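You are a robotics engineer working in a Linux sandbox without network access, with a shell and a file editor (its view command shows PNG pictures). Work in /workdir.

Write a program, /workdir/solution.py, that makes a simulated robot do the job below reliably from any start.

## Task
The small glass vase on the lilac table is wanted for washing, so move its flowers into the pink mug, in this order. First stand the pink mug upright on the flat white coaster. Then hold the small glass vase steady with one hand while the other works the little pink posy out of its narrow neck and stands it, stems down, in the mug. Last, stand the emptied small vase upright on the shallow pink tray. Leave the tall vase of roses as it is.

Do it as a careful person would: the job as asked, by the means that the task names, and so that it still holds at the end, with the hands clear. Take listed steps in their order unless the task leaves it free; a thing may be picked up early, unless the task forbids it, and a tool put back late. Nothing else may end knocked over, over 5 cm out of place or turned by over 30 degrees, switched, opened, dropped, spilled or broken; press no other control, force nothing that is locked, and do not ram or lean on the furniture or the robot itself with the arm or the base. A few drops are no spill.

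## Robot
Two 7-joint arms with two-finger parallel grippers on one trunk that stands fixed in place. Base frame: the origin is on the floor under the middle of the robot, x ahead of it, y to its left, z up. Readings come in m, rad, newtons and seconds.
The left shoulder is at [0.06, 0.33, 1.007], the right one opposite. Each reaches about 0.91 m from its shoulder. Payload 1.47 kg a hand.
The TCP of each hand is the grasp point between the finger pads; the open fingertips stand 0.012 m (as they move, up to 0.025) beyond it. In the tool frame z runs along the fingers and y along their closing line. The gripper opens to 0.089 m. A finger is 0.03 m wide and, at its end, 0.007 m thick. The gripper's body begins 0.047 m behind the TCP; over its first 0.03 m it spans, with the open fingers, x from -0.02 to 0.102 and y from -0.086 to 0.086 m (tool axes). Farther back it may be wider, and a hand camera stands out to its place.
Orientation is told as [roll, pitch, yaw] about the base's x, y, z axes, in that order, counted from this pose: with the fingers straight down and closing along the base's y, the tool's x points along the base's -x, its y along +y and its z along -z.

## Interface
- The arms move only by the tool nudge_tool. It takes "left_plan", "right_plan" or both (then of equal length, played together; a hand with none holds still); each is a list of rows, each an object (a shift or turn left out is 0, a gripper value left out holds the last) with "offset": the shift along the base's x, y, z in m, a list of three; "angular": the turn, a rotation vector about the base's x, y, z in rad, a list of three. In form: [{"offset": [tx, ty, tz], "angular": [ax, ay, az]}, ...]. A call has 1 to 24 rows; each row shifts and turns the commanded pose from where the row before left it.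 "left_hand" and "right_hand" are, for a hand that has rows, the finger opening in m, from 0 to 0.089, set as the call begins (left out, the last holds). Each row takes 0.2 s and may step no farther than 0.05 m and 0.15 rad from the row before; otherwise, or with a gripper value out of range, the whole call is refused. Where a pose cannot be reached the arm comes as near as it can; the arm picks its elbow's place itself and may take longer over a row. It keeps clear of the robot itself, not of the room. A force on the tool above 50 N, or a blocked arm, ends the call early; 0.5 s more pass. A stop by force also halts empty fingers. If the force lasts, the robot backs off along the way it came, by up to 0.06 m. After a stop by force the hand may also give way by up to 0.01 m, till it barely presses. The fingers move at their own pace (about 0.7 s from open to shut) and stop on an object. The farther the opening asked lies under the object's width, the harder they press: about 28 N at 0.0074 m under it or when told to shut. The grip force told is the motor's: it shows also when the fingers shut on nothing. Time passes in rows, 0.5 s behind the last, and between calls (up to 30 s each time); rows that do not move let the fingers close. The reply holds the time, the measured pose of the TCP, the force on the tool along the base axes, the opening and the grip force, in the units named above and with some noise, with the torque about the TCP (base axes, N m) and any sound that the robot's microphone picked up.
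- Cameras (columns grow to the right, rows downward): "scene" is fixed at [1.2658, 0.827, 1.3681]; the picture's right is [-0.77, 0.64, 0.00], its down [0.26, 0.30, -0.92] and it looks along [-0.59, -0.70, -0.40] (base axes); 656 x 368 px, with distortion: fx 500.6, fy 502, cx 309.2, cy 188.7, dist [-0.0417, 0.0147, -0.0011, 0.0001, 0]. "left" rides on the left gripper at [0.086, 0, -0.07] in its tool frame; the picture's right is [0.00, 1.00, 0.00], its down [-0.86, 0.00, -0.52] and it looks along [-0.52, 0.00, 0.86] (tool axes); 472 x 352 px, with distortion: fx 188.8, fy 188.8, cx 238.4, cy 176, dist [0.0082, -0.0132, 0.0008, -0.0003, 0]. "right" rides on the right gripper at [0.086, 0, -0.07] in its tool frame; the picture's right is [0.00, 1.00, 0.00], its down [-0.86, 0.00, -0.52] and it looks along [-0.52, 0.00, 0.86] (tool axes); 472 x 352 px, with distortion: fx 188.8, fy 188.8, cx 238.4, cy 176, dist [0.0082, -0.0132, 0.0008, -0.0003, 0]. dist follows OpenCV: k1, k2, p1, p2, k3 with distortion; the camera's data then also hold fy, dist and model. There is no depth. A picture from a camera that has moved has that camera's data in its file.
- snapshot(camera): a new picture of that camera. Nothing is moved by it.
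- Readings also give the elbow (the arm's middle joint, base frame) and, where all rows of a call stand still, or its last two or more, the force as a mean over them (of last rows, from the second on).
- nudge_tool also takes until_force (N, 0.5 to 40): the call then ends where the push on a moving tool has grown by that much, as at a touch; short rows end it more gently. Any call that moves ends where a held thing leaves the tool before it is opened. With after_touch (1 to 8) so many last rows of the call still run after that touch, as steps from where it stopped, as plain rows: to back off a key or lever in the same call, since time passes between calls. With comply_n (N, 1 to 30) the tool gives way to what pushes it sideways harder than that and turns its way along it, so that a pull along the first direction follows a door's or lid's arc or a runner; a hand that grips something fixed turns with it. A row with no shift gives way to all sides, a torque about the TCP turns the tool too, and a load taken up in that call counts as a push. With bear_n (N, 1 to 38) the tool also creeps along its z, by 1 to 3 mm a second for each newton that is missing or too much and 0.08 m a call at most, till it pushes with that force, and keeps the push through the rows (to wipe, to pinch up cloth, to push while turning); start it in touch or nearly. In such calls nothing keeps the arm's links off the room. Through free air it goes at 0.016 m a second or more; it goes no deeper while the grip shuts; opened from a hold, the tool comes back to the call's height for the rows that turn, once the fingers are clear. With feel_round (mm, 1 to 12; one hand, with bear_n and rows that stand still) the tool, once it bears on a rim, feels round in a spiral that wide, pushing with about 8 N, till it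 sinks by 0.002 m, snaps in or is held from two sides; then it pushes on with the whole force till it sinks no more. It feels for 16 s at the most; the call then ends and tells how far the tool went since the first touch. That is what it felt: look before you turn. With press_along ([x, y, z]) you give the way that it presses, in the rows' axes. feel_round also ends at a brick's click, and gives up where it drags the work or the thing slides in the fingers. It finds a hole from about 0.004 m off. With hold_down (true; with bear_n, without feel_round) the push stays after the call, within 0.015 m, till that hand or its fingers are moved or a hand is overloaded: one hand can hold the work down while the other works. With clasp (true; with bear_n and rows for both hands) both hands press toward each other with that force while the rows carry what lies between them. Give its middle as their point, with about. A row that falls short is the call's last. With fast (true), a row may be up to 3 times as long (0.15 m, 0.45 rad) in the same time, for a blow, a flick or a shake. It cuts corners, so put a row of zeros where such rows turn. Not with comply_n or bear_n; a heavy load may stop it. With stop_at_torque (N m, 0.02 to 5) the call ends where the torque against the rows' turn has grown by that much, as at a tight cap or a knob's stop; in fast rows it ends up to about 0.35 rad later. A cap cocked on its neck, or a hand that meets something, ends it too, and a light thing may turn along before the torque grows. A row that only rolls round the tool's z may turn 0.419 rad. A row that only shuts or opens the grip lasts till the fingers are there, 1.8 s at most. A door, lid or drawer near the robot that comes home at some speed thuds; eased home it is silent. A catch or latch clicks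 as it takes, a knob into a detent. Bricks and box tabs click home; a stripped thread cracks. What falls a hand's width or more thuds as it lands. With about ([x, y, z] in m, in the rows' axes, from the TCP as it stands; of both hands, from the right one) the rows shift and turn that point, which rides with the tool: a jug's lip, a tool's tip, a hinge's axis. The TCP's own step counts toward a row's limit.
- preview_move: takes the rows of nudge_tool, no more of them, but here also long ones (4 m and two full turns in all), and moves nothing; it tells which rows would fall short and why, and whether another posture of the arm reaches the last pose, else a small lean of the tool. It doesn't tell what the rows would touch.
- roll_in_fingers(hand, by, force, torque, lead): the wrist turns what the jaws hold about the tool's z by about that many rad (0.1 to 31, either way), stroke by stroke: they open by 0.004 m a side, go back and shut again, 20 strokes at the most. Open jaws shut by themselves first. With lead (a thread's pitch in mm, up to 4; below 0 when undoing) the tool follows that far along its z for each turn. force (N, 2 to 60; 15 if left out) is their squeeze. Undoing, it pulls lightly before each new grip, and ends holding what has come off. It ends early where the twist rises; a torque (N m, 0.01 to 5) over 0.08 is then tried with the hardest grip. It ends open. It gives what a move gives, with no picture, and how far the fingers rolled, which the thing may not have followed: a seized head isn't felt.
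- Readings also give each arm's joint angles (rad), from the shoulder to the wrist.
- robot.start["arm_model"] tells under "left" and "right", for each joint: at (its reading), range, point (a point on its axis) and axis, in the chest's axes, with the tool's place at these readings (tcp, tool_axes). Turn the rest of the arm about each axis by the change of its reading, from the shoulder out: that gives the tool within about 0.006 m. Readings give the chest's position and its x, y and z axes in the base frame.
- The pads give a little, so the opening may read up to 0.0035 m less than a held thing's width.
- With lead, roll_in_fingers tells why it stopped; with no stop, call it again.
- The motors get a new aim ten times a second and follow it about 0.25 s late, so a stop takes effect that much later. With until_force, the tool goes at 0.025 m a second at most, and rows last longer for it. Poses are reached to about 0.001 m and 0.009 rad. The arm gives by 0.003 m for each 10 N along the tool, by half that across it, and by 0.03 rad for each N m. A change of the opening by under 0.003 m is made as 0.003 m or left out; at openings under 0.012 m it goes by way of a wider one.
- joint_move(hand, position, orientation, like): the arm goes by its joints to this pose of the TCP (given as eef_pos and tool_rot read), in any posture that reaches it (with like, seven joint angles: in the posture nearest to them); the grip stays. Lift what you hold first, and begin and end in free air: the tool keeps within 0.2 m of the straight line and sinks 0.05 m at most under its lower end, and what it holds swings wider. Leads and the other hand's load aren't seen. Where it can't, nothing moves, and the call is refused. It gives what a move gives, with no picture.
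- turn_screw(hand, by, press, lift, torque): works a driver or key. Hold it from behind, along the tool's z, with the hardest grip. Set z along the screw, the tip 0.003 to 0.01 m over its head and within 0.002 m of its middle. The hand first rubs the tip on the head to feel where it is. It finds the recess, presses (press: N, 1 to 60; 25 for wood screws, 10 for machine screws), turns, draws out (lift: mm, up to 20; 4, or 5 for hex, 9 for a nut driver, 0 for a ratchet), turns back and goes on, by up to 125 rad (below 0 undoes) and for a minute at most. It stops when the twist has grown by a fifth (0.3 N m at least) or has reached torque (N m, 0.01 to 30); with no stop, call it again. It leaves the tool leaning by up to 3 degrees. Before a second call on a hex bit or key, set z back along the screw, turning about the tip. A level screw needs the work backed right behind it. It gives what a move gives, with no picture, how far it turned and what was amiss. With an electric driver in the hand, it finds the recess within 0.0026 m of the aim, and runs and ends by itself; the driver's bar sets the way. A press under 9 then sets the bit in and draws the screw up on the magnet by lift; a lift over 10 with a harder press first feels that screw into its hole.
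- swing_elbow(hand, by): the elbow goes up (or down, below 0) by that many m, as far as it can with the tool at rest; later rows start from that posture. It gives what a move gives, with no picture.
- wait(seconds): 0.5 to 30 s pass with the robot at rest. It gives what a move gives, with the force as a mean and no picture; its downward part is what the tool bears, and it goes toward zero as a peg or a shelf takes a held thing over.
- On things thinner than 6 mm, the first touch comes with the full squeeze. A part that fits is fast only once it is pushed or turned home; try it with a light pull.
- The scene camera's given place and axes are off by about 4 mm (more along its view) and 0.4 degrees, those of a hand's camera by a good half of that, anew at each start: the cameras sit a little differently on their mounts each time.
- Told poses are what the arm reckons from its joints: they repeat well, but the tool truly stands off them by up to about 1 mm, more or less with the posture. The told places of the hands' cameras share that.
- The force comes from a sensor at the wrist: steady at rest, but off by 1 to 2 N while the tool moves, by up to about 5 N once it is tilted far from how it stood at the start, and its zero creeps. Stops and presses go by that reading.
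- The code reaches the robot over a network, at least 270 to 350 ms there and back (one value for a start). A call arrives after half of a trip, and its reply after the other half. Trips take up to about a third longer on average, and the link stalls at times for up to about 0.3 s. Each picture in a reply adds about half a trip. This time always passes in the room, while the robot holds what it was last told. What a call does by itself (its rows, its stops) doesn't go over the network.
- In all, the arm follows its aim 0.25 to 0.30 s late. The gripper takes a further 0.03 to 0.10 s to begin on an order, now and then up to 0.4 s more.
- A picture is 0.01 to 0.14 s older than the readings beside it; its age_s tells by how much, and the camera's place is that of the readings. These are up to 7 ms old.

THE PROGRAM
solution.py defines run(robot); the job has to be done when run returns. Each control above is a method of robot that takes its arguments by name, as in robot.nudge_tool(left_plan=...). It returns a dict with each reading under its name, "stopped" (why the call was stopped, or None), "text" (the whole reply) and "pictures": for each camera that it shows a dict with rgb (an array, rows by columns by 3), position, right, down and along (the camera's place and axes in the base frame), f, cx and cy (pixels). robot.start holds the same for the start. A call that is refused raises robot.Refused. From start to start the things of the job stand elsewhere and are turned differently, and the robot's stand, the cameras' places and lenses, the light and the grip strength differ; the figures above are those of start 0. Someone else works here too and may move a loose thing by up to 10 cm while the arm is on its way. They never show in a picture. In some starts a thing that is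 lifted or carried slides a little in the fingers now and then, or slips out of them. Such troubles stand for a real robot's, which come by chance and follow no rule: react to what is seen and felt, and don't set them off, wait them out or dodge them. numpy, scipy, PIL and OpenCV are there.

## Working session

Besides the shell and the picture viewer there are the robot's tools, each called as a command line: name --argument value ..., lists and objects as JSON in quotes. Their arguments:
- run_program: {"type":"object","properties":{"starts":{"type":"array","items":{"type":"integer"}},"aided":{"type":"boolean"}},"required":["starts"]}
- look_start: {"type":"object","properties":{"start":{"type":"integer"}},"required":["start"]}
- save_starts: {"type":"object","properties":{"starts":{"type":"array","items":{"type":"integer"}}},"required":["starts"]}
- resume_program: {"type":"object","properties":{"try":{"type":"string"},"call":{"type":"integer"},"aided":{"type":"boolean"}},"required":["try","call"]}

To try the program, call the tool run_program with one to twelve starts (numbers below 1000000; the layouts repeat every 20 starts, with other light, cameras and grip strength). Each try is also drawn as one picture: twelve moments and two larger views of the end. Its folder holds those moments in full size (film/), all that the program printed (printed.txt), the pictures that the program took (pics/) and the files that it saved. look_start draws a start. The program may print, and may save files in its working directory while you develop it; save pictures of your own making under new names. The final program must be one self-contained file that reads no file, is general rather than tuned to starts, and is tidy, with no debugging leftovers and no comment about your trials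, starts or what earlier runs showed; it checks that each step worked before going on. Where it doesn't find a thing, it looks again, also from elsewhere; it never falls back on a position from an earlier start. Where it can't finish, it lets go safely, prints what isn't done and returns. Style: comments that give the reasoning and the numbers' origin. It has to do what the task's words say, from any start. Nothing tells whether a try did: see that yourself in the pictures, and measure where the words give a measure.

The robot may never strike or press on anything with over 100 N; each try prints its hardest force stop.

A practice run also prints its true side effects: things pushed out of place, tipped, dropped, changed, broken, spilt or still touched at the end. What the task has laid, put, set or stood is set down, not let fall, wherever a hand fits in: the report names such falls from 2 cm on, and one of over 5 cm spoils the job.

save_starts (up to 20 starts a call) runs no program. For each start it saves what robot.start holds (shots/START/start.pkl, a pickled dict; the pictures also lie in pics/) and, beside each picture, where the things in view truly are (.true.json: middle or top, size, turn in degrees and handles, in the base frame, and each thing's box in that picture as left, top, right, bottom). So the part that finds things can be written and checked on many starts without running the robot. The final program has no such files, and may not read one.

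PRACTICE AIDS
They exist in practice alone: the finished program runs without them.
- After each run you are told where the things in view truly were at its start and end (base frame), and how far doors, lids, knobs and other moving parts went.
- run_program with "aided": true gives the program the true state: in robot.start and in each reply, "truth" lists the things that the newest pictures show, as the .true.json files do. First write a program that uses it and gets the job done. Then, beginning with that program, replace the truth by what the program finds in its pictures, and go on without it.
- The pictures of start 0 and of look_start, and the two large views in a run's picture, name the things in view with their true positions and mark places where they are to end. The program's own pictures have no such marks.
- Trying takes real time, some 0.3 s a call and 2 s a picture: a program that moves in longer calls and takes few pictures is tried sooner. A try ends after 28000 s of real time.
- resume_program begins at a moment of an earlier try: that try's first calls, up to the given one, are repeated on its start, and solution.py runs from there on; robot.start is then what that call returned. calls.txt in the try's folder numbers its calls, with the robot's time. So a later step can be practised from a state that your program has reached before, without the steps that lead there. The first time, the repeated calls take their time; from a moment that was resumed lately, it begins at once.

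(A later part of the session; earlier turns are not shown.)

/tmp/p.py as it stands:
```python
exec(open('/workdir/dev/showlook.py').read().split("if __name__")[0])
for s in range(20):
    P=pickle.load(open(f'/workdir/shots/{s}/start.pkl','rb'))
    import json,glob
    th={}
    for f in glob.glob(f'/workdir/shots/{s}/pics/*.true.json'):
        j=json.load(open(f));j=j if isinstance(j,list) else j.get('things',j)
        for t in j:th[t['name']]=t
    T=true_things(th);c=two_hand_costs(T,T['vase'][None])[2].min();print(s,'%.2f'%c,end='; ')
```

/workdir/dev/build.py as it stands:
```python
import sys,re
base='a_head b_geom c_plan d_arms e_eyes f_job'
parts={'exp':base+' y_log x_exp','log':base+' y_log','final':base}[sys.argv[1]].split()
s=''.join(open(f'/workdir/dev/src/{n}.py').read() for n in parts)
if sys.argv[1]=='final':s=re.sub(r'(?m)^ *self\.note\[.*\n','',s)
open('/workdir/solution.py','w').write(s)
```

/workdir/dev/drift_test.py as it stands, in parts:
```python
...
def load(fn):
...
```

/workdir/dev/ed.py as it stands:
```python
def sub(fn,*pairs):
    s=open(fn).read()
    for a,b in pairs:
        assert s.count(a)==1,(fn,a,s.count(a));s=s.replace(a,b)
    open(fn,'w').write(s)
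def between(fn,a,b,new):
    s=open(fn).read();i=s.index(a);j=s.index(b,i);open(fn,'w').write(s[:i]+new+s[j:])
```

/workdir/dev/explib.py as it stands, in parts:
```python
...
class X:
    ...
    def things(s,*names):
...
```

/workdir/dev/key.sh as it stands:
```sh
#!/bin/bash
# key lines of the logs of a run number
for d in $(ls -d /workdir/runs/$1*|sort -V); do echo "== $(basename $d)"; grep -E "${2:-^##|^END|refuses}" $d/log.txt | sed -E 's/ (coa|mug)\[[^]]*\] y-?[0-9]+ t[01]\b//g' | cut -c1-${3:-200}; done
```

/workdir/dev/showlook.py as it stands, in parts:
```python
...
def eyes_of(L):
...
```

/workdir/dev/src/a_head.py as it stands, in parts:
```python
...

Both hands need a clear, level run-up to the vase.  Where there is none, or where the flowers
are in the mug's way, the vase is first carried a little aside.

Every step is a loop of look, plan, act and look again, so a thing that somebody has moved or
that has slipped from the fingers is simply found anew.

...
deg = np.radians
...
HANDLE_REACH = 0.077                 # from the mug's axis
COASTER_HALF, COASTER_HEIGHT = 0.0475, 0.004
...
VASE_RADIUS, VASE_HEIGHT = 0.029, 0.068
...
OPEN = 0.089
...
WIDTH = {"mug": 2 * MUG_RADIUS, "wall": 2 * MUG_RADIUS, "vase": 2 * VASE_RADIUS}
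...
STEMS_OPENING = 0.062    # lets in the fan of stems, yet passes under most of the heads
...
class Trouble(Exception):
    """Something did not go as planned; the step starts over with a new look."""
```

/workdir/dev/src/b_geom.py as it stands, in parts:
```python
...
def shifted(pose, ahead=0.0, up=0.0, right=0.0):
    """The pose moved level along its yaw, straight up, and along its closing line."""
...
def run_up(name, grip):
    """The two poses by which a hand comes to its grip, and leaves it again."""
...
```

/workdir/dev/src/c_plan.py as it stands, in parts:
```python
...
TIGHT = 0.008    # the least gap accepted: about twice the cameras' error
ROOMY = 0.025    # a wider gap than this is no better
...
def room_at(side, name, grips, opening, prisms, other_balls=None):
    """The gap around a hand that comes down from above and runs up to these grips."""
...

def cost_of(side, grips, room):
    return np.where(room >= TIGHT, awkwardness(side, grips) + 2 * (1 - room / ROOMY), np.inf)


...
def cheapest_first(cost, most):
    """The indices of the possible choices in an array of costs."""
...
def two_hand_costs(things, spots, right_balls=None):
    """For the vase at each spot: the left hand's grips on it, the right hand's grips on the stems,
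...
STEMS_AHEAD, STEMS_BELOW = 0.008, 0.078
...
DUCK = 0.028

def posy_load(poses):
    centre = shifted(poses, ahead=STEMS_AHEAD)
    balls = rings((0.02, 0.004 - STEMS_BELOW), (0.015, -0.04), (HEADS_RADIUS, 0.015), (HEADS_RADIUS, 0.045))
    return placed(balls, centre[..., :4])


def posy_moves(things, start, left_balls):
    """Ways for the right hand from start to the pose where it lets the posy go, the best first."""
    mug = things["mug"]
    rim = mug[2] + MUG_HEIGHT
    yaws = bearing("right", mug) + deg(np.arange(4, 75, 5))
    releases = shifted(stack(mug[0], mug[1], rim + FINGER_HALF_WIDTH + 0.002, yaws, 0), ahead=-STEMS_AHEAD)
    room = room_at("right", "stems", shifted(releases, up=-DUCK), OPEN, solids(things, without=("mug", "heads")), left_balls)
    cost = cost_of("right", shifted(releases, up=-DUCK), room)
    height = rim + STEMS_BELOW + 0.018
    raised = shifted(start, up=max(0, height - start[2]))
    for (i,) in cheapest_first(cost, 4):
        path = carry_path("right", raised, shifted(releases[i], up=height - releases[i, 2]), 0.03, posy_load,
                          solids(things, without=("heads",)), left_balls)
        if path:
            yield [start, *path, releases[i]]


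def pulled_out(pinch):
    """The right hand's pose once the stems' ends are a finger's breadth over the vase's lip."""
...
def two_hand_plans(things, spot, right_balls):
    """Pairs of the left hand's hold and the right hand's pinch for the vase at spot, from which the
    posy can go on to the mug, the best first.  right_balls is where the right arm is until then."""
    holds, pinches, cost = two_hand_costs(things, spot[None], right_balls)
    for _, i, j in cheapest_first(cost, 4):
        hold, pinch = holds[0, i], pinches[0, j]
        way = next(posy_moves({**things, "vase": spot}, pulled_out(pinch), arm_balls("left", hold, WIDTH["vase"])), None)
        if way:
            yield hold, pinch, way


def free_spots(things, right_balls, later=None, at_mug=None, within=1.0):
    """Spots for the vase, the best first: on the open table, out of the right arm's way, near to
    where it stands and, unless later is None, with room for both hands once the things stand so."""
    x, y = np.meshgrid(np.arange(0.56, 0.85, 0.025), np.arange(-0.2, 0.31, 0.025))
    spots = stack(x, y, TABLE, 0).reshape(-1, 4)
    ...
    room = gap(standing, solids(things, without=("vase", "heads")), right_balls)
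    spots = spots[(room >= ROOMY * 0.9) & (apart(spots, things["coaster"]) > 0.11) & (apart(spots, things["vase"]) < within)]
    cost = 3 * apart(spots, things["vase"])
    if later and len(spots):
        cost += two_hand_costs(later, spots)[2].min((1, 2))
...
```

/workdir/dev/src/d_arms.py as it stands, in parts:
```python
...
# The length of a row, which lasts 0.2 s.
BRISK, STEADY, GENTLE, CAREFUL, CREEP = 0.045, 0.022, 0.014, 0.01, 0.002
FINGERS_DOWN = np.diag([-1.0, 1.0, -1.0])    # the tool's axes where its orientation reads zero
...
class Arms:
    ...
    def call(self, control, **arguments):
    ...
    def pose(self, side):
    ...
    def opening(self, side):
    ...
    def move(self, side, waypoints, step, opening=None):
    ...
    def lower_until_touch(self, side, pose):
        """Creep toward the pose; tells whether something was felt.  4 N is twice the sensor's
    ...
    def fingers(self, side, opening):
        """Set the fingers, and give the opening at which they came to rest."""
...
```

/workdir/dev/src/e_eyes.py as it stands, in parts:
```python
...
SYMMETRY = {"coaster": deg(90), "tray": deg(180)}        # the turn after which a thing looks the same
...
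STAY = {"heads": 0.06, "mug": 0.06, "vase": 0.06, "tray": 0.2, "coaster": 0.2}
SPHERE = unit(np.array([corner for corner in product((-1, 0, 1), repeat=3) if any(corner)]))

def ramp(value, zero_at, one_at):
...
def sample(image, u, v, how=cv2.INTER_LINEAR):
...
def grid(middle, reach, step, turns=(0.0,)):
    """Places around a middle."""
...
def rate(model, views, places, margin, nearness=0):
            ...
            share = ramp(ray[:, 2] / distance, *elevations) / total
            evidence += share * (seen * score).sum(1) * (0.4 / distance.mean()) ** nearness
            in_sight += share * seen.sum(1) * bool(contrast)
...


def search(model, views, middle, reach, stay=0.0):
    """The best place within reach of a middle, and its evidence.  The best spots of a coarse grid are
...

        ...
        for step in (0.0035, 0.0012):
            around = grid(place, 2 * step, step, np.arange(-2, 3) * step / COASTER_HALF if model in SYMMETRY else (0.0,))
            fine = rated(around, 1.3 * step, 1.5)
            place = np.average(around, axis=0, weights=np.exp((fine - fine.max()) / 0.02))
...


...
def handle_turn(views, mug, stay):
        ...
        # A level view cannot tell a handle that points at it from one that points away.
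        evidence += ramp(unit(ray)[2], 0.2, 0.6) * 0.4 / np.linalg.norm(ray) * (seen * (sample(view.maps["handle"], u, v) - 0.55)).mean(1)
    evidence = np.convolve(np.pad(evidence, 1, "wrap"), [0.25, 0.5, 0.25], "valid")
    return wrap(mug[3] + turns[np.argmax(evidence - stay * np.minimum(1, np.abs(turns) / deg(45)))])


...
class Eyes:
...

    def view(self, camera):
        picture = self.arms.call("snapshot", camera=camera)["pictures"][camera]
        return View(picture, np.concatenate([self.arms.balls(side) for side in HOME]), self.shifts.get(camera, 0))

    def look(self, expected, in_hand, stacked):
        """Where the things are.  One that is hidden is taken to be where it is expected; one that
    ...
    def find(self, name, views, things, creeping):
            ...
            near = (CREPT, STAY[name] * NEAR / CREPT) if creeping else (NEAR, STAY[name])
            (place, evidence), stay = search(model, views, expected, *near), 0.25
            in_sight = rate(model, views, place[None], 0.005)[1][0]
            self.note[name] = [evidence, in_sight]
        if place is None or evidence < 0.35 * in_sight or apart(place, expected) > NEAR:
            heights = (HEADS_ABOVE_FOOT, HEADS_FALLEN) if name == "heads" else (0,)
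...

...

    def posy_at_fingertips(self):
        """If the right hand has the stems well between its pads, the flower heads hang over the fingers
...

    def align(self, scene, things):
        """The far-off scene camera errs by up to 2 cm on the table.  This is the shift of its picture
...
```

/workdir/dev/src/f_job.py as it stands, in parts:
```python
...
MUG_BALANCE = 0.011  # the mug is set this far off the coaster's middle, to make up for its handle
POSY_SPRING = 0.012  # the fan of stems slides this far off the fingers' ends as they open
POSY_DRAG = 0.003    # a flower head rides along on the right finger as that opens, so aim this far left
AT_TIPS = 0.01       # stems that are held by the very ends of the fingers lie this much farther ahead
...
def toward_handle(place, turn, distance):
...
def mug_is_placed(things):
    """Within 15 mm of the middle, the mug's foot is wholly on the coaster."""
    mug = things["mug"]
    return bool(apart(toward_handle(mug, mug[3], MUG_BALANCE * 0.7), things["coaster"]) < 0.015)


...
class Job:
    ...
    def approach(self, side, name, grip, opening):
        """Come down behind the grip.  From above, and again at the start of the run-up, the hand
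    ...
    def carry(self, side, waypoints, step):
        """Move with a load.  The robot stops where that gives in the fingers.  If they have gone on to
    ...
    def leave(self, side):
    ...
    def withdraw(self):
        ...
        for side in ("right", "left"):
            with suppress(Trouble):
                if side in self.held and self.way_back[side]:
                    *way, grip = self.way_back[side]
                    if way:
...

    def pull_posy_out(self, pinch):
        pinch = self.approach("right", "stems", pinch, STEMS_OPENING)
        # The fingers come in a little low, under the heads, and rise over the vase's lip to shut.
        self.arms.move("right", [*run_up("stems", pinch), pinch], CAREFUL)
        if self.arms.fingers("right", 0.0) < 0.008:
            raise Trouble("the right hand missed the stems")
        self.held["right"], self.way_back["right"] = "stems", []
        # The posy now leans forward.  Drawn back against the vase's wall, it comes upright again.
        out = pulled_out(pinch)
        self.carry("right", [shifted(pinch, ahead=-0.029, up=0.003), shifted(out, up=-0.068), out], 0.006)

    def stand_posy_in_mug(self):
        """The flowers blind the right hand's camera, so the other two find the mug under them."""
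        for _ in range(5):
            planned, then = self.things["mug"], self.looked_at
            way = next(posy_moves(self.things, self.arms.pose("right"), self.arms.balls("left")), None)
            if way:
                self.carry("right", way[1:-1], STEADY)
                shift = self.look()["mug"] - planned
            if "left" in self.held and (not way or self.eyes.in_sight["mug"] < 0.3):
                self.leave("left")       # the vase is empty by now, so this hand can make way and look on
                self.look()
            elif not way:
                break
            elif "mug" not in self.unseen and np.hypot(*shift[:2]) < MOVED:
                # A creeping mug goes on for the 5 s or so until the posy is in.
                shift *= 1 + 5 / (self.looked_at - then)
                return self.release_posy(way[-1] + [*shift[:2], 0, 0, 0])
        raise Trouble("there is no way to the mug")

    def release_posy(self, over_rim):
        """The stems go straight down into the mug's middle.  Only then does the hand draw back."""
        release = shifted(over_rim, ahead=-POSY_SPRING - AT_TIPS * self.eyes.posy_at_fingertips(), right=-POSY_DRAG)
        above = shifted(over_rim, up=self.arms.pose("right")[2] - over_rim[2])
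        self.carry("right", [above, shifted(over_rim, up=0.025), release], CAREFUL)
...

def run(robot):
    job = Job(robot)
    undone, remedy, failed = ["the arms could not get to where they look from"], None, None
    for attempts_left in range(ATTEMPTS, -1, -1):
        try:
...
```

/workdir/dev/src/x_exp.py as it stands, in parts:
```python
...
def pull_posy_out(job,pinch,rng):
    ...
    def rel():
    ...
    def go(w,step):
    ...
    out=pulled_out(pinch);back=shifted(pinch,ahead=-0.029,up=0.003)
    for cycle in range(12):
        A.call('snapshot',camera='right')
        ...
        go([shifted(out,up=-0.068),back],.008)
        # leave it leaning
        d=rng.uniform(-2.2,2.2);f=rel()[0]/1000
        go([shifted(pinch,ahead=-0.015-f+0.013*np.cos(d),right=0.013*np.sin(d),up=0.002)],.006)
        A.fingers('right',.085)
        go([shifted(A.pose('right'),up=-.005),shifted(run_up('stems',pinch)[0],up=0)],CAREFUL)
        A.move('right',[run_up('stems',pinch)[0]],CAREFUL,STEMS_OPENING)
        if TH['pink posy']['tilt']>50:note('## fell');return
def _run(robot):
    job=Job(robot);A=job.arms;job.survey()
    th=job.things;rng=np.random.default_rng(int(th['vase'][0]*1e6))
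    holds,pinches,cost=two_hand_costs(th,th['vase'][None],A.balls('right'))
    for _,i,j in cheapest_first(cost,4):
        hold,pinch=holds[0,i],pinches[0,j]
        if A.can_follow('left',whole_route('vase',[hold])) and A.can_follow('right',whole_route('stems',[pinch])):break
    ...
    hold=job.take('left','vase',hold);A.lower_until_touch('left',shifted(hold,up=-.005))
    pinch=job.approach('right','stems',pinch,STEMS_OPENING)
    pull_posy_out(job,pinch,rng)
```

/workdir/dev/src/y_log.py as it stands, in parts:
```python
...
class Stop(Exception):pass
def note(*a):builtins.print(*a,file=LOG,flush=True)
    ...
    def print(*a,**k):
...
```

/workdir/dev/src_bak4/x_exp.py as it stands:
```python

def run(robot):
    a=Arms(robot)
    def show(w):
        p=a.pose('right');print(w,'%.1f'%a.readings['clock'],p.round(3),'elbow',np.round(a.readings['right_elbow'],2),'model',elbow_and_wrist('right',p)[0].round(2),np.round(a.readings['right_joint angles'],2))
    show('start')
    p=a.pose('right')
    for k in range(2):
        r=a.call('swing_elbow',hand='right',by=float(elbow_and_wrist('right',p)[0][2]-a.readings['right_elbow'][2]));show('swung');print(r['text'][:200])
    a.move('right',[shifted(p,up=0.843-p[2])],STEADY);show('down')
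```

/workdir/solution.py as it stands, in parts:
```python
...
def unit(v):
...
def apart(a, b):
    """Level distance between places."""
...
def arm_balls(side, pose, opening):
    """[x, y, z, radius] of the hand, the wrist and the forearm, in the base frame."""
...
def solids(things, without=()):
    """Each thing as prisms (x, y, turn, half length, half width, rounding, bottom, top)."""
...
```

```bash
cd /workdir/dev; ./key.sh 046 "^##|Error|Trouble" 260
```

```text
== 046_start2
## C pre(f -0 s  5 t 0 rel194) in[o62 f 3 s 8 u-0 t28] shut[o35 f 5 s-0 u 3 t26] back[o34 f10 s 1 u-1 t 7] low0.074 up[o34 f10 s 1 u-1 t 7]
## C pre(f  1 s-12 t20 rel223) in[o62 f 2 s-8 u 0 t27] shut[o33 f 4 s 1 u-1 t25] back[o33 f 9 s-0 u-3 t 6] low0.075 up[o33 f 9 s-0 u-2 t 6]
## C pre(f 10 s 11 t21 rel109) in[o62 f-2 s 4 u-6 t17] shut[o33 f 2 s 0 u-0 t24] back[o33 f 8 s-1 u-2 t 5] low0.084 up[o33 f 9 s-1 u-2 t 5]
## C pre(f-15 s  0 t21 rel153) in[o62 f-2 s 3 u-8 t18] shut[o33 f 3 s 1 u-1 t23] back[o33 f 9 s-1 u-2 t 5] low0.084 up[o33 f 8 s-1 u-2 t 5]
## C pre(f -1 s-11 t19 rel166) in[o62 f-1 s-1 u-6 t19] shut[o33 f 3 s 1 u-1 t23] back[o33 f 8 s-1 u-2 t 5] low0.085 up[o33 f 8 s-1 u-3 t 5]
## C pre(f 13 s -1 t20 rel107) in[o62 f-1 s-2 u-7 t21] shut[o33 f 3 s 1 u-1 t24] back[o33 f 9 s-0 u-2 t 5] low0.079 up[o33 f 8 s-1 u-2 t 5]
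## C pre(f 13 s  5 t21 rel102) in[o62 f-2 s-2 u-9 t20] shut[o33 f 3 s 0 u-1 t24] back[o33 f 9 s-0 u-3 t 5] low0.081 up[o33 f 8 s-0 u-2 t 5]
## C pre(f 12 s -3 t20 rel109) in[o62 f-1 s-2 u-7 t21] shut[o33 f 3 s 1 u-0 t24] back[o33 f 9 s-0 u-3 t 6] low0.076 up[o33 f 8 s-1 u-3 t 6]
## C pre(f 13 s  4 t21 rel100) in[o62 f-2 s-2 u-9 t20] shut[o33 f 3 s 1 u-0 t23] back[o33 f 8 s-0 u-3 t 5] low0.085 up[o33 f 8 s-1 u-2 t 5]
## fell
== 046_start5
## C pre(f -2 s  4 t 0 rel192) in[o62 f 1 s 1 u-2 t24] shut[o33 f 2 s 1 u-0 t24] back[o34 f 8 s-0 u-2 t 4] low0.083 up[o33 f 8 s-0 u-2 t 4]
## C pre(f 12 s -1 t20 rel 93) in[o62 f 1 s-2 u-3 t24] shut[o28 f 5 s 3 u 4 t27] back[o24 f10 s 1 u 4 t 7] low0.023 up[o24 f10 s 1 u 5 t 7]
## C pre(f 15 s 24 t33 rel 29) in[o62 f 6 s11 u-0 t33] shut[o31 f 5 s 0 u-2 t28] back[o30 f11 s 2 u-2 t 8] low0.098 up[o29 f11 s 2 u-1 t 8]
## fell
== 046_start7
## C pre(f  0 s  2 t 0 rel189) in[o62 f 2 s-4 u-5 t21] shut[o34 f 5 s 1 u-1 t21] back[o34 f10 s-1 u-4 t 2] low0.079 up[o33 f10 s-0 u-2 t 4]
## C pre(f 15 s -2 t20 rel 92) in[o62 f 4 s-2 u-5 t25] shut[o34 f 6 s-0 u 1 t26] back[o34 f12 s-1 u-1 t 6] low0.045 up[o34 f12 s-1 u-1 t 6]
## C pre(f 11 s-10 t17 rel158) in[o62 f 3 s-3 u-4 t23] shut[o34 f 4 s 1 u-1 t22] back[o34 f10 s-0 u-4 t 4] low0.073 up[o34 f11 s-0 u-3 t 4]
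## C pre(f  3 s-14 t18 rel163) in[o62 f 2 s-3 u-5 t22] shut[o34 f 4 s 1 u-0 t23] back[o34 f11 s-1 u-3 t 3] low0.074 up[o34 f11 s-1 u-4 t 3]
## C pre(f 16 s -3 t21 rel102) in[o62 f 3 s-2 u-6 t24] shut[o34 f 6 s 1 u 0 t27] back[o34 f13 s 0 u-2 t 6] low0.040 up[o34 f13 s 0 u-2 t 6]
## C pre(f 15 s -2 t22 rel176) in[o62 f 3 s-3 u-5 t22] shut[o34 f 5 s 0 u-1 t21] back[o34 f11 s-0 u-3 t 4] low0.070 up[o34 f10 s-1 u-3 t 4]
## C pre(f 16 s -2 t21 rel100) in[o62 f 5 s-1 u-5 t26] shut[o34 f 8 s 1 u 0 t28] back[o34 f14 s 0 u-2 t 8] low0.025 up[o33 f14 s 0 u-0 t 7]
## C pre(f 13 s -7 t20 rel360) in[o62 f 1 s 1 u-11 t21] shut[o32 f 5 s 2 u 1 t19] back[o30 f10 s 2 u 2 t 7] low0.122 up[o29 f10 s 1 u 2 t 6]
## C pre(f -7 s  7 t12 rel291) in[o62 f-22 s 7 u27 t12] shut[o 4 f-30 s 0 u27 t 4] MISS
##      again in[o61 f-26 s 5 u34 t12] shut[o11 f-28 s-5 u30 t 8] back[o 9 f-28 s-4 u30 t 5] low0.681 up[o 3 f-34 s 0 u22 t13]
== 046_start8
## C pre(f -4 s -4 t 0 rel212) in[o62 f-1 s 4 u-5 t21] shut[o18 f 2 s-1 u10 t18] back[o16 f 5 s 0 u 7 t 3] low0.079 up[o16 f 5 s 0 u 8 t 2]
## C pre(f-85 s  7 t 4 rel214) in[o62 f-19 s17 u11 t37] shut[o 5 f-30 s-0 u15 t20] MISS
##      again in[o62 f-26 s-2 u15 t27] shut[o 6 f-27 s 0 u15 t22] MISS
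##      again in[o62 f-26 s-1 u15 t27] shut[o 5 f-27 s 0 u15 t22] MISS
##      again up[o62 f-32 s-8 u 6 t19]
## fell
```

```bash
cd /workdir/dev; cat > /tmp/e.py <<'EOF'
import sys; sys.path.insert(0,'/workdir/dev')
from ed import *
between('src/x_exp.py',"        # leave it leaning","def _run","""        f=rel()[0]/1000
        go([shifted(pinch,ahead=-0.002-f,up=0.0)],.006)
        A.fingers('right',.07)
        go([shifted(A.pose('right'),up=-.004),shifted(run_up('stems',pinch)[0],ahead=-.04)],CAREFUL)
        if TH['pink posy']['tilt']>30 or TH['pink posy']['centre'][2]>.842:note('## fell');return
        d=pinch[3]-deg(rng.uniform(10,100));w=np.array([-np.sin(d),np.cos(d),0])*0.125;H=A.pose('left')
        rows=[{'offset':[0,0,.012]}]*3+[{'angular':w.tolist()}]*4+[{'offset':[0,0,0]}]*2+[{'angular':(-w*2/3).tolist()}]*6+[{'offset':[0,0,-.008]}]*4
        A.call('nudge_tool',left_plan=rows);A.lower_until_touch('left',shifted(H,up=-.002))
        if A.opening('left')<.052:note('## vase slipped');return
        A.move('right',[run_up('stems',pinch)[0]],CAREFUL,STEMS_OPENING)
        if TH['pink posy']['tilt']>30:note('## fell in tilting');return
""")
sub('src/x_exp.py',("    for _,i,j in cheapest_first(cost,4):","    cost=cost+3*np.abs(pinches[:,None,:,3]-deg(48))\n    for _,i,j in cheapest_first(cost,6):"),
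("pinch=job.approach('right','stems',pinch,STEMS_OPENING)","pinch=job.approach('right','stems',pinch,STEMS_OPENING);note('## yaw',np.degrees(pinch[3]),np.degrees(hold[3]))"),
("range(12)","range(10)"))
EOF
python /tmp/e.py; python build.py exp; cat >> /tmp/p.py <<'EOF'
    h,p,c=two_hand_costs(T,T['vase'][None]);c=c+3*np.abs(p[:,None,:,3]-deg(48));_,i,j=np.unravel_index(np.argmin(c),c.shape);print(np.degrees([h[0,i,3],p[0,j,3]]).round())
EOF
python /tmp/p.py
```

```text
0 inf; [-29.  27.]
1 2.27; [-83.  25.]
2 1.10; [-83.  50.]
3 1.97; [-37.  72.]
4 2.20; [-40.  84.]
5 1.13; [-87.  52.]
6 inf; [-27.  32.]
7 1.23; [-37.  77.]
8 1.17; [-84.  48.]
9 1.13; [-87.  47.]
10 1.33; [-83.  50.]
11 1.33; [-83.  50.]
12 1.10; [-83.  60.]
13 inf; [-23.  35.]
14 1.13; [-87.  47.]
15 inf; [-29.  27.]
16 inf; [-32.  24.]
17 1.37; [-37.  82.]
18 inf; [-27.  32.]
19 1.13; [-87.  57.]
```

run_program --starts '[2,5,8,9,14]' --aided true

```text
start 2: the program ran to its end; ended at 56 s after 33 calls; force stops 0; side effects: bud vase is still touched; runner is still touched; picture: runs/047_start2/film.png
truly, at the start (base frame, m): mug middle [0.492, -0.012, 0.808], turned 58.0 degrees; coaster middle [0.877, 0.018, 0.763], turned -131.0 degrees; small glass vase middle [0.75, 0.09, 0.795], turned -90.0 degrees; pink posy middle [0.75, 0.084, 0.835], turned -90.0 degrees; staff mug top [0.482, -0.027, 0.768], turned 58.0 degrees; nib drying tray middle [0.65, 0.27, 0.768], turned -90.0 degrees
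truly, at the end (base frame, m): mug middle [0.492, -0.012, 0.808], turned 58.0 degrees; coaster middle [0.877, 0.018, 0.763], turned -131.0 degrees; small glass vase middle [0.75, 0.091, 0.795], turned -90.0 degrees; pink posy middle [0.539, 0.126, 0.825], turned -134.0 degrees; staff mug top [0.482, -0.027, 0.768], turned 58.0 degrees; nib drying tray middle [0.65, 0.27, 0.768], turned -90.0 degrees

start 5: the program ran to its end; ended at 332 s after 153 calls; force stops 0; side effects: bud vase is still touched; posy is still touched; picture: runs/047_start5/film.png
truly, at the start (base frame, m): mug middle [0.499, -0.074, 0.808], turned 45.0 degrees; coaster middle [0.709, -0.182, 0.764], turned -93.0 degrees; small glass vase middle [0.75, 0.04, 0.795], turned -90.0 degrees; pink posy middle [0.75, 0.034, 0.835], turned -90.0 degrees; staff mug top [0.486, -0.087, 0.768], turned 45.0 degrees; nib drying tray middle [0.65, 0.22, 0.768], turned -90.0 degrees
truly, at the end (base frame, m): mug middle [0.499, -0.074, 0.808], turned 45.0 degrees; coaster middle [0.709, -0.182, 0.764], turned -93.0 degrees; small glass vase middle [0.75, 0.041, 0.797], turned -86.0 degrees; pink posy middle [0.76, 0.057, 0.838], turned 69.0 degrees; staff mug top [0.486, -0.087, 0.768], turned 45.0 degrees; nib drying tray middle [0.65, 0.22, 0.768], turned -90.0 degrees

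start 8: the program ran to its end; ended at 160 s after 84 calls; force stops 0; side effects: bud vase is still touched; runner is still touched; picture: runs/047_start8/film.png
truly, at the start (base frame, m): mug middle [0.498, 0.118, 0.808], turned -155.0 degrees; coaster middle [0.674, -0.084, 0.764], turned 89.0 degrees; small glass vase middle [0.75, 0.14, 0.795], turned -90.0 degrees; pink posy middle [0.75, 0.134, 0.835], turned -90.0 degrees; staff mug top [0.514, 0.126, 0.768], turned -155.0 degrees; nib drying tray middle [0.65, 0.32, 0.768], turned -90.0 degrees
truly, at the end (base frame, m): mug middle [0.498, 0.118, 0.808], turned -155.0 degrees; coaster middle [0.674, -0.084, 0.764], turned 89.0 degrees; small glass vase middle [0.75, 0.141, 0.796], turned -85.0 degrees; pink posy middle [0.817, -0.045, 0.826], turned 168.0 degrees; nib drying tray middle [0.65, 0.32, 0.768], turned -90.0 degrees

start 9: the program ran to its end; ended at 111 s after 59 calls; force stops 0; side effects: bud vase is still touched; runner is still touched; picture: runs/047_start9/film.png
truly, at the start (base frame, m): mug middle [0.489, 0.081, 0.808], turned -68.0 degrees; coaster middle [0.809, -0.07, 0.763], turned 10.0 degrees; small glass vase middle [0.75, 0.04, 0.795], turned -90.0 degrees; pink posy middle [0.75, 0.034, 0.835], turned -90.0 degrees; staff mug top [0.482, 0.098, 0.768], turned -68.0 degrees; nib drying tray middle [0.65, 0.22, 0.768], turned -90.0 degrees
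truly, at the end (base frame, m): mug middle [0.489, 0.081, 0.808], turned -68.0 degrees; coaster middle [0.809, -0.07, 0.763], turned 10.0 degrees; small glass vase middle [0.754, 0.04, 0.795], turned -87.0 degrees; pink posy middle [0.984, -0.035, 0.825], turned 86.0 degrees; nib drying tray middle [0.65, 0.221, 0.768], turned -90.0 degrees

start 14: the program ran to its end; ended at 320 s after 148 calls; force stops 0; side effects: bud vase is still touched; runner is still touched; picture: runs/047_start14/film.png
truly, at the start (base frame, m): mug middle [0.508, -0.04, 0.808], turned -129.0 degrees; coaster middle [0.802, -0.07, 0.763], turned 104.0 degrees; small glass vase middle [0.75, 0.04, 0.795], turned -90.0 degrees; pink posy middle [0.75, 0.034, 0.835], turned -90.0 degrees; staff mug top [0.519, -0.026, 0.768], turned -129.0 degrees; nib drying tray middle [0.65, 0.22, 0.768], turned -90.0 degrees
truly, at the end (base frame, m): mug middle [0.508, -0.04, 0.808], turned -129.0 degrees; coaster middle [0.802, -0.07, 0.763], turned 104.0 degrees; small glass vase middle [0.755, 0.036, 0.798], turned -81.0 degrees; pink posy middle [0.767, 0.016, 0.835], turned -121.0 degrees; nib drying tray middle [0.65, 0.22, 0.768], turned -90.0 degrees
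```

```bash
cd /workdir/dev; ./key.sh 047 "^##|Error|Trouble" 260
```

```text
== 047_start2
## yaw 50.62712194787972 -82.88022803161348
## C pre(f -1 s  3 t 0 rel219) in[o62 f-3 s 4 u-5 t21] shut[o28 f 3 s 1 u 9 t28] back[o18 f 8 s-0 u 8 t 4] low0.059 up[o18 f 7 s-0 u 8 t 4]
## fell
== 047_start5
## yaw 57.49505385642425 -86.21088344438462
## C pre(f -2 s  3 t 0 rel213) in[o62 f 7 s 3 u 3 t32] shut[o35 f 8 s-0 u 3 t31] back[o33 f14 s-1 u-3 t 9] low0.055 up[o33 f14 s-1 u-3 t 9]
## C pre(f 11 s  8 t21 rel135) in[o62 f 7 s 5 u 4 t31] shut[o34 f 5 s 1 u 2 t29] back[o34 f12 s 1 u-4 t10] low0.060 up[o33 f11 s 1 u-4 t10]
## C pre(f -0 s 16 t20 rel238) in[o62 f-3 s 2 u-7 t23] shut[o27 f 2 s 3 u 3 t22] back[o21 f 5 s 2 u 6 t 4] low0.155 up[o18 f 7 s 1 u 7 t 1]
## C pre(f  6 s  6 t17 rel249) in[o62 f-7 s 4 u-5 t16] shut[o36 f-3 s-2 u 0 t11] back[o34 f 1 s-0 u 1 t 4] low0.235 up[o34 f 1 s-1 u 1 t 4]
## C pre(f 11 s -2 t21 rel309) in[o62 f-3 s-2 u-6 t20] shut[o24 f-0 s 1 u 7 t21] back[o22 f 1 s 3 u 7 t 6] low0.176 up[o17 f 2 s 0 u 7 t 3]
## C pre(f  9 s  5 t17 rel329) in[o62 f-6 s 5 u-7 t15] shut[o30 f-4 s 0 u-3 t18] back[o26 f 3 s 1 u 2 t 2] low0.233 up[o25 f 2 s 0 u 2 t 1]
## C pre(f 11 s -2 t19 rel  8) in[o62 f-3 s-3 u-7 t20] shut[o35 f-2 s 0 u-8 t19] back[o33 f 5 s 2 u-5 t 4] low0.219 up[o32 f 4 s 0 u-4 t 2]
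## C pre(f 11 s  0 t19 rel  5) in[o62 f-2 s-0 u-7 t20] shut[o35 f-2 s-0 u-8 t20] back[o33 f 5 s 1 u-6 t 4] low0.198 up[o33 f 5 s 1 u-5 t 3]
## C pre(f 12 s -3 t20 rel 29) in[o62 f 2 s-3 u-4 t26] shut[o32 f-0 s 0 u-4 t20] back[o31 f 6 s 2 u-3 t 4] low0.184 up[o27 f 6 s-0 u 1 t 2]
## C pre(f 13 s -1 t20 rel  4) in[o62 f-2 s-1 u-7 t20] shut[o35 f-2 s-0 u-8 t19] back[o33 f 5 s 1 u-5 t 4] low0.206 up[o32 f 5 s 0 u-5 t 2]
== 047_start8
## yaw 48.307043919206514 -84.32192046376547
## C pre(f -5 s -1 t 0 rel222) in[o62 f-1 s 4 u-5 t21] shut[o36 f 6 s-1 u 0 t27] back[o34 f12 s-1 u-1 t 7] low0.053 up[o34 f12 s-1 u-2 t 8]
## C pre(f  7 s 11 t22 rel304) in[o62 f 2 s 3 u-8 t25] shut[o30 f 7 s-1 u-3 t29] back[o27 f13 s-2 u 0 t 7] low0.064 up[o27 f14 s-1 u 0 t 7]
## C pre(f  9 s 11 t21 rel339) in[o62 f 7 s-4 u-5 t28] shut[o30 f13 s-1 u 3 t29] back[o18 f19 s 0 u 6 t11] low0.006 more[o18 f20 s 1 u 7 t 3] open[o62 f17 s-4 u-6 t 3]
##      again in[o62 f 6 s-3 u-4 t27] shut[o27 f10 s-3 u 5 t27] back[o18 f16 s 1 u 6 t 6] low0.014 more[o18 f16 s-0 u 6 t 3] open[o62 f14 s10 u 1 t13]
##      again in[o62 f 2 s 2 u-3 t21] shut[o28 f 4 s-1 u 2 t21] back[o25 f 9 s-3 u 3 t 8] low0.042 up[o18 f 9 s-0 u 6 t 3]
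## C pre(f  7 s 12 t21 rel209) in[o62 f-0 s 1 u-9 t21] shut[o30 f 2 s 2 u 0 t16] back[o18 f 8 s 0 u 5 t 1] low0.101 up[o18 f 7 s 0 u 5 t 1]
## fell
== 047_start9
## yaw 47.566039758742555 -86.4964569626926
## C pre(f -4 s  6 t 0 rel222) in[o62 f-5 s 6 u-5 t20] shut[o17 f 2 s 1 u12 t26] back[o17 f 4 s 0 u 9 t 5] low0.051 up[o17 f 4 s 1 u 9 t 5]
## C pre(f  6 s 12 t21 rel255) in[o62 f-4 s 5 u-7 t23] shut[o26 f 1 s 4 u 4 t23] back[o22 f 6 s 3 u 6 t 5] low0.145 up[o18 f 5 s 1 u 6 t 3]
## C pre(f 11 s  7 t21 rel321) in[o62 f-0 s 6 u-5 t26] shut[o33 f 7 s 3 u 2 t31] back[o32 f11 s 3 u 2 t11] low0.108 up[o32 f12 s 3 u 3 t11]
## fell
== 047_start14
## yaw 52.14562711149012 -81.57593240555845
## C pre(f -0 s -1 t 0 rel219) in[o62 f 1 s 4 u-5 t22] shut[o37 f 5 s-1 u-1 t26] back[o35 f12 s 0 u-2 t 6] low0.057 up[o35 f12 s-0 u-3 t 6]
## C pre(f  6 s 13 t22 rel344) in[o62 f 7 s-4 u-7 t28] shut[o26 f14 s-2 u 5 t33] back[o18 f19 s 1 u 6 t12] low0.001 more[o18 f20 s 0 u 7 t 3] open[o62 f15 s-8 u-5 t12]
##      again in[o62 f 5 s-5 u-4 t23] shut[o27 f11 s-0 u 5 t27] back[o18 f15 s 1 u 6 t 9] low0.010 more[o18 f17 s 1 u 7 t 2] open[o62 f19 s-7 u-6 t 5]
##      again in[o62 f 0 s-1 u-5 t 8] shut[o45 f 3 s-1 u-4 t19] back[o34 f 9 s-1 u-4 t 2] low0.082 up[o33 f10 s-2 u-4 t 2]
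## C pre(f  9 s 14 t24 rel195) in[o62 f 5 s 4 u-2 t27] shut[o28 f12 s 3 u 3 t34] back[o26 f18 s 2 u 2 t10] low0.056 more[o24 f19 s 2 u 3 t 7] open[o62 f20 s 1 u-7 t 6]
##      again in[o62 f 3 s 2 u-7 t24] shut[o28 f 3 s 4 u 2 t20] back[o18 f 7 s 1 u 9 t 7] low0.108 up[o18 f 7 s 1 u 8 t 5]
## C pre(f 10 s 19 t29 rel292) in[o62 f 2 s10 u-8 t22] shut[o35 f 1 s 1 u-8 t21] back[o33 f 9 s 1 u-6 t 3] low0.174 up[o33 f 9 s 1 u-6 t 2]
## C pre(f 21 s  3 t25 rel 54) in[o62 f 9 s 0 u-8 t29] shut[o35 f13 s 0 u-8 t34] back[o32 f23 s 1 u-8 t16] low0.021 more[o 0 f40 s 7 u-11 t21] open[o62 f42 s 7 u-12 t22]
##      again in[o62 f-1 s-1 u-8 t20] shut[o34 f 3 s-0 u-2 t22] back[o34 f 9 s-1 u-3 t 3] low0.076 up[o34 f 8 s-1 u-3 t 3]
## C pre(f 16 s  7 t21 rel107) in[o62 f 1 s 5 u-6 t20] shut[o34 f 2 s 1 u-2 t23] back[o34 f 8 s-1 u-3 t 3] low0.083 up[o34 f 8 s-0 u-3 t 2]
## C pre(f 15 s  6 t21 rel114) in[o62 f 1 s 5 u-6 t20] shut[o34 f 2 s 1 u-2 t23] back[o33 f 7 s-1 u-3 t 3] low0.081 up[o33 f 8 s-0 u-4 t 3]
## C pre(f  8 s 22 t29 rel128) in[o62 f 5 s12 u 1 t25] shut[o30 f10 s 2 u 5 t31] back[o27 f14 s 0 u 3 t11] low0.021 up[o27 f15 s-0 u 3 t11]
## fell
```

```bash
cd /workdir/dev; cp src/x_exp.py x_exp_047.py; cat > /tmp/e.py <<'EOF'
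import sys; sys.path.insert(0,'/workdir/dev')
from ed import *
between('src/e_eyes.py',"    def posy_at_fingertips(self):","    def align(self",'''    def petals_over_fingers(self):
        """The share of petals in the lower part of the right hand's picture, where its fingers are.  It is
        3 % or more with the stems well between the pads, and next to nothing with them at the very ends."""
        petals = self.view("right").maps["petals"]
        return petals[round(0.57 * len(petals)):].mean()

''')
between('src/f_job.py',"    def pull_posy_out(self, pinch):","    def stand_posy_in_mug",'''    def pull_posy_out(self, pinch):
        """Stems that are held by the very ends of the fingers could spring out of them.  So they are
        stood up straight in the vase and taken anew, as they are after a miss."""
        pinch = self.approach("right", "stems", pinch, STEMS_OPENING)
        before, near = run_up("stems", pinch)
        way_in = [before, near, pinch]
        for tries_left in (3, 2, 1, 0):
            with suppress(Trouble):
                self.pinch_stems(way_in)
                if not tries_left or self.eyes.petals_over_fingers() > 0.025:
                    out = pulled_out(pinch)
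                    break
                self.carry("right", [shifted(pinch, ahead=-0.04)], DELICATE)
            self.held.pop("right", None)
            self.arms.fingers("right", STEMS_OPENING)
            way_in = [near, pinch]
        else:
            raise Trouble("the right hand gets no hold of the stems")
        self.carry("right", [shifted(out, up=-VASE_HEIGHT), out], DELICATE)

    def pinch_stems(self, way_in):
        """The fingers come in a little low, under the heads, and rise over the vase's lip to shut.  That
        tips the posy forward; drawn back against the vase's wall, it comes upright again."""
        self.arms.move("right", way_in, CAREFUL)
        if self.arms.fingers("right", 0.0) < 0.008:      # half the width of the bunch at its tie
            raise Trouble("the right hand missed the stems")
        self.held["right"], self.way_back["right"] = "stems", []
        self.carry("right", [shifted(way_in[-1], ahead=-0.029, up=0.003)], DELICATE)

''')
sub('src/f_job.py',
("""        release = shifted(over_rim, ahead=-POSY_SPRING - AT_TIPS * self.eyes.posy_at_fingertips(), right=-POSY_DRAG)
""","""        at_tips = self.eyes.petals_over_fingers() < 0.01
        release = shifted(over_rim, ahead=-POSY_SPRING - AT_TIPS * at_tips, right=-POSY_DRAG)
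"""),
("""                    out = pulled_out(pinch)
                    break
""","""                    break
"""),
("""            raise Trouble("the right hand gets no hold of the stems")
""","""            raise Trouble("the right hand gets no hold of the stems")
        out = pulled_out(pinch)
"""),
("""            with suppress(Trouble):
                self.pinch_stems(way_in)
""","""            # The fingers come in a little low, under the heads, and rise over the vase's lip to shut.
            self.arms.move("right", way_in, CAREFUL)
            with suppress(Trouble):
                self.pinch_stems(pinch)
"""),
('''    def pinch_stems(self, way_in):
        """The fingers come in a little low, under the heads, and rise over the vase's lip to shut.  That
        tips the posy forward; drawn back against the vase's wall, it comes upright again."""
        self.arms.move("right", way_in, CAREFUL)
''','''    def pinch_stems(self, pinch):
        """The fingers have tipped the posy forward.  Drawn back against the vase's wall, by the width of
        half the vase, it comes upright again."""
'''),
("shifted(way_in[-1], ahead=-0.029, up=0.003)","shifted(pinch, ahead=-VASE_RADIUS, up=0.003)"))
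sub('src/d_arms.py',("BRISK, STEADY, GENTLE, CAREFUL, CREEP = 0.045, 0.022, 0.014, 0.01, 0.002","BRISK, STEADY, GENTLE, CAREFUL, DELICATE, CREEP = 0.045, 0.022, 0.014, 0.01, 0.006, 0.002"))
EOF
python /tmp/e.py; grep -n "def pull_posy_out" -A 62 src/f_job.py; awk 'length>120{print FILENAME":"FNR": "length}' src/[a-f]_[a-r]*.py
```

```text
337:    def pull_posy_out(self, pinch):
338-        """Stems that are held by the very ends of the fingers could spring out of them.  So they are
339-        stood up straight in the vase and taken anew, as they are after a miss."""
340-        pinch = self.approach("right", "stems", pinch, STEMS_OPENING)
341-        before, near = run_up("stems", pinch)
342-        way_in = [before, near, pinch]
343-        for tries_left in (3, 2, 1, 0):
344-            # The fingers come in a little low, under the heads, and rise over the vase's lip to shut.
345-            self.arms.move("right", way_in, CAREFUL)
346-            with suppress(Trouble):
347-                self.pinch_stems(pinch)
348-                if not tries_left or self.eyes.petals_over_fingers() > 0.025:
349-                    break
350-                self.carry("right", [shifted(pinch, ahead=-0.04)], DELICATE)
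351-            self.held.pop("right", None)
352-            self.arms.fingers("right", STEMS_OPENING)
353-            way_in = [near, pinch]
354-        else:
355-            raise Trouble("the right hand gets no hold of the stems")
356-        out = pulled_out(pinch)
357-        self.carry("right", [shifted(out, up=-VASE_HEIGHT), out], DELICATE)
358-
359-    def pinch_stems(self, pinch):
360-        """The fingers have tipped the posy forward.  Drawn back against the vase's wall, by the width of
361-        half the vase, it comes upright again."""
362-        if self.arms.fingers("right", 0.0) < 0.008:      # half the width of the bunch at its tie
363-            raise Trouble("the right hand missed the stems")
364-        self.held["right"], self.way_back["right"] = "stems", []
365-        self.carry("right", [shifted(pinch, ahead=-VASE_RADIUS, up=0.003)], DELICATE)
366-
367-    def stand_posy_in_mug(self):
368-        """The flowers blind the right hand's camera, so the other two find the mug under them."""
369-        for _ in range(5):
370-            planned, then = self.things["mug"], self.looked_at
371-            way = next(posy_moves(self.things, self.arms.pose("right"), self.arms.balls("left")), None)
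372-            if way:
373-                self.carry("right", way[1:-1], STEADY)
374-                shift = self.look()["mug"] - planned
375-            if "left" in self.held and (not way or self.eyes.in_sight["mug"] < 0.3):
376-                self.leave("left")       # the vase is empty by now, so this hand can make way and look on
377-                self.look()
378-            elif not way:
379-                break
380-            elif "mug" not in self.unseen and np.hypot(*shift[:2]) < MOVED:
381-                # A creeping mug goes on for the 5 s or so until the posy is in.
382-                shift *= 1 + 5 / (self.looked_at - then)
383-                return self.release_posy(way[-1] + [*shift[:2], 0, 0, 0])
384-        raise Trouble("there is no way to the mug")
385-
386-    def release_posy(self, over_rim):
387-        """The stems go straight down into the mug's middle.  Only then does the hand draw back."""
388-        at_tips = self.eyes.petals_over_fingers() < 0.01
389-        release = shifted(over_rim, ahead=-POSY_SPRING - AT_TIPS * at_tips, right=-POSY_DRAG)
390-        above = shifted(over_rim, up=self.arms.pose("right")[2] - over_rim[2])
391-        self.carry("right", [above, shifted(over_rim, up=0.025), release], CAREFUL)
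392-        for opening in (0.055, OPEN):      # in two stages, so that the stems are not flicked
393-            self.arms.fingers("right", opening)
394-        del self.held["right"]
395-        with suppress(Trouble):
396-            self.arms.straddle("right", shifted(release, up=-DUCK))
397-        self.leave("right")
398-
399-    def move_vase(self):
src/c_plan.py:212: 125
src/c_plan.py:234: 121
src/c_plan.py:246: 125
src/e_eyes.py:203: 121
src/e_eyes.py:231: 138
```

```bash
cd /workdir/dev; cat > /tmp/e.py <<'EOF'
import sys; sys.path.insert(0,'/workdir/dev')
from ed import *
sub('src/a_head.py',
("""Both hands need a clear, level run-up to the vase.  Where there is none, or where the flowers
are in the mug's way, the vase is first carried a little aside.
""","""Both hands need a clear, level run-up to the vase.  Where there is none, or where the flowers
are in the mug's way, the vase is first carried a little aside.  On the cloth, the empty mug can
rock and creep away with its light coaster; so it is steadied for as long as a hand is free, and
slid back if it has gone too far.
"""))
sub('src/c_plan.py',
("""    room = room_at("right", "stems", shifted(releases, up=-DUCK), OPEN, solids(things, without=("mug", "heads")), left_balls)
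    cost = cost_of("right", shifted(releases, up=-DUCK), room)
    height = rim + STEMS_BELOW + 0.018
""","""    ducked, around = shifted(releases, up=-DUCK), solids(things, without=("mug", "heads"))
    cost = cost_of("right", ducked, room_at("right", "stems", ducked, OPEN, around, left_balls))
    height = rim + STEMS_BELOW + 0.018       # the stems' ends pass well over the rim
"""),
("""        way = next(posy_moves({**things, "vase": spot}, pulled_out(pinch), arm_balls("left", hold, WIDTH["vase"])), None)
""","""        left_balls = arm_balls("left", hold, WIDTH["vase"])
        way = next(posy_moves({**things, "vase": spot}, pulled_out(pinch), left_balls), None)
"""),
("""    spots = spots[(room >= ROOMY * 0.9) & (apart(spots, things["coaster"]) > 0.11) & (apart(spots, things["vase"]) < within)]
""","""    leaves_coaster_free = apart(spots, things["coaster"]) > HANDLE_REACH + VASE_RADIUS + TIGHT / 2
    spots = spots[(room >= ROOMY * 0.9) & leaves_coaster_free & (apart(spots, things["vase"]) < within)]
"""),
("""def cost_of(side, grips, room):
""","""def cost_of(side, grips, room):
    \"\"\"A tight spot costs more than the most awkward wrist does; one that is too tight is ruled out.\"\"\"
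"""),
("""def posy_load(poses):
""","""def posy_load(poses):
    \"\"\"The balls of the posy in the right hand: the stems' ends, their tie, and the heads.\"\"\"
"""))
sub('src/e_eyes.py',
("""            around = grid(place, 2 * step, step, np.arange(-2, 3) * step / COASTER_HALF if model in SYMMETRY else (0.0,))
""","""            turns = np.arange(-2, 3) * step / COASTER_HALF if model in SYMMETRY else (0.0,)
            around = grid(place, 2 * step, step, turns)
"""),
("""        evidence += ramp(unit(ray)[2], 0.2, 0.6) * 0.4 / np.linalg.norm(ray) * (seen * (sample(view.maps["handle"], u, v) - 0.55)).mean(1)
""","""        weight = ramp(unit(ray)[2], 0.2, 0.6) * TYPICAL_RANGE / np.linalg.norm(ray)
        evidence += weight * (seen * (sample(view.maps["handle"], u, v) - 0.55)).mean(1)    # the stripes' mean
"""),
("(0.4 / distance.mean()) ** nearness","(TYPICAL_RANGE / distance.mean()) ** nearness"),
("""SPHERE = unit(""","""TYPICAL_RANGE = 0.4      # of a hand's camera at home; a view from nearer by counts for more
SPHERE = unit("""),
("""            (place, evidence), stay = search(model, views, expected, *near), 0.25
""","""            place, evidence = search(model, views, expected, *near)
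            stay = 0.25      # a mug that has kept its place has most likely kept its turn, too
"""),
("""        if place is None or evidence < 0.35 * in_sight or""","""        # The faint glass scores half of what is in sight of it; a third is too little for any thing.
        if place is None or evidence < 0.35 * in_sight or"""),
("""    def view(self, camera):
""","""    def view(self, camera):
"""))
sub('src/f_job.py',
('''    """Within 15 mm of the middle, the mug's foot is wholly on the coaster."""
    mug = things["mug"]
    return bool(apart(toward_handle(mug, mug[3], MUG_BALANCE * 0.7), things["coaster"]) < 0.015)
''','''    """The mug belongs between the coaster's middle and its mark beside that.  Within 15 mm of there,
    it stands squarely on the coaster."""
    mug = things["mug"]
    return bool(apart(toward_handle(mug, mug[3], MUG_BALANCE * 0.7), things["coaster"]) < 0.015)
'''),
("""            if "left" in self.held and (not way or self.eyes.in_sight["mug"] < 0.3):
                self.leave("left")       # the vase is empty by now, so this hand can make way and look on
""","""            # The vase is empty by now.  If the left arm is in the way, or hides all but a third of the
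            # mug's outline, it goes home and looks on from there.
            if "left" in self.held and (not way or self.eyes.in_sight["mug"] < 0.3):
                self.leave("left")
"""),
("""def run(robot):
    job = Job(robot)
""","""def run(robot):
    \"\"\"Look, do the first step that is still open, and look again, until none is.\"\"\"
    job = Job(robot)
"""))
EOF
python /tmp/e.py; python build.py final; cd /workdir; awk 'length>120{print FNR": "length}' solution.py; python - <<'EOF'
import ast,re,collections
s=open('/workdir/solution.py').read();t=ast.parse(s)
names=set()
for n in ast.walk(t):
    if isinstance(n,(ast.FunctionDef,ast.ClassDef)):names.add(n.name)
    if isinstance(n,ast.Name) and isinstance(n.ctx,ast.Store):names.add(n.id)
    if isinstance(n,ast.Attribute) and isinstance(n.ctx,ast.Store):names.add(n.attr)
    if isinstance(n,ast.alias):names.add(n.asname or n.name)
print([n for n in names if len(re.findall(r'\b'+n+r'\b',s))<2])
for f in ast.walk(t):
    if isinstance(f,ast.FunctionDef):
        st={n.id for n in ast.walk(f) if isinstance(n,ast.Name) and isinstance(n.ctx,ast.Store)}|{a.arg for a in f.args.args}
        ld={n.id for n in ast.walk(f) if isinstance(n,ast.Name) and isinstance(n.ctx,ast.Load)}
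        if st-ld-{'_','self'}:print(f.name,st-ld-{'_','self'})
print(len(s.split('\n')))
EOF
grep -n "note\|trial\|start [0-9]" solution.py; grep -n "self.made_room\|TRAY_FLOOR\|HEADS_FALLEN" solution.py | wc -l
```

```text
[]
1460
1117:            self.note_seat()
1119:    def note_seat(self):
1246:                    self.note_seat()
8
```

```bash
cd /workdir/dev; export OMP_NUM_THREADS=1; cat > /tmp/r.py <<'EOF'
exec(open('/workdir/dev/showlook.py').read().split("if __name__")[0])
import glob,collections
R=collections.defaultdict(list)
for d in sorted(glob.glob('/workdir/runs/038_*'))[:5]:
    for L in pickle.load(open(d+'/looks.pkl','rb'))[1::2]:
        e=eyes_of(L);e.look(L['expected'],L['in_hand'],L['stacked'])
        for n,v in e.note.items():
            if len(v)>1 and not isinstance(v[1],str) and not isinstance(v[0],str) and v[1]>.3:R[n].append(v[0]/v[1])
for n,v in R.items():print(n,len(v),np.percentile(v,[5,25,50,75]).round(2))
EOF
python /tmp/r.py
```

```text
heads 44 [0.33 0.51 0.64 0.68]
mug 33 [0.42 0.52 0.61 0.73]
vase 32 [0.34 0.67 0.7  0.73]
tray 44 [-0.14  0.22  0.47  0.58]
coaster 22 [0.65 0.78 0.9  0.97]
```

```bash
cd /workdir/dev; cat > /tmp/e.py <<'EOF'
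import sys; sys.path.insert(0,'/workdir/dev')
from ed import *
sub('src/e_eyes.py',
("        # The faint glass scores half of what is in sight of it; a third is too little for any thing.\n",
 "        # In its true place, a thing mostly scores over half of what is in sight of it.\n"),
("""        evidence += weight * (seen * (sample(view.maps["handle"], u, v) - 0.55)).mean(1)    # the stripes' mean
""","""        evidence += weight * (seen * (sample(view.maps["handle"], u, v) - 0.55)).mean(1)    # a pink stripe is 0.5
"""))
EOF
python /tmp/e.py; python build.py final; python -c "import ast;ast.parse(open('/workdir/solution.py').read())"; awk 'length>120{print FNR": "length}' /workdir/solution.py; cp -r src src_bak5
```

```text
(no output)
```

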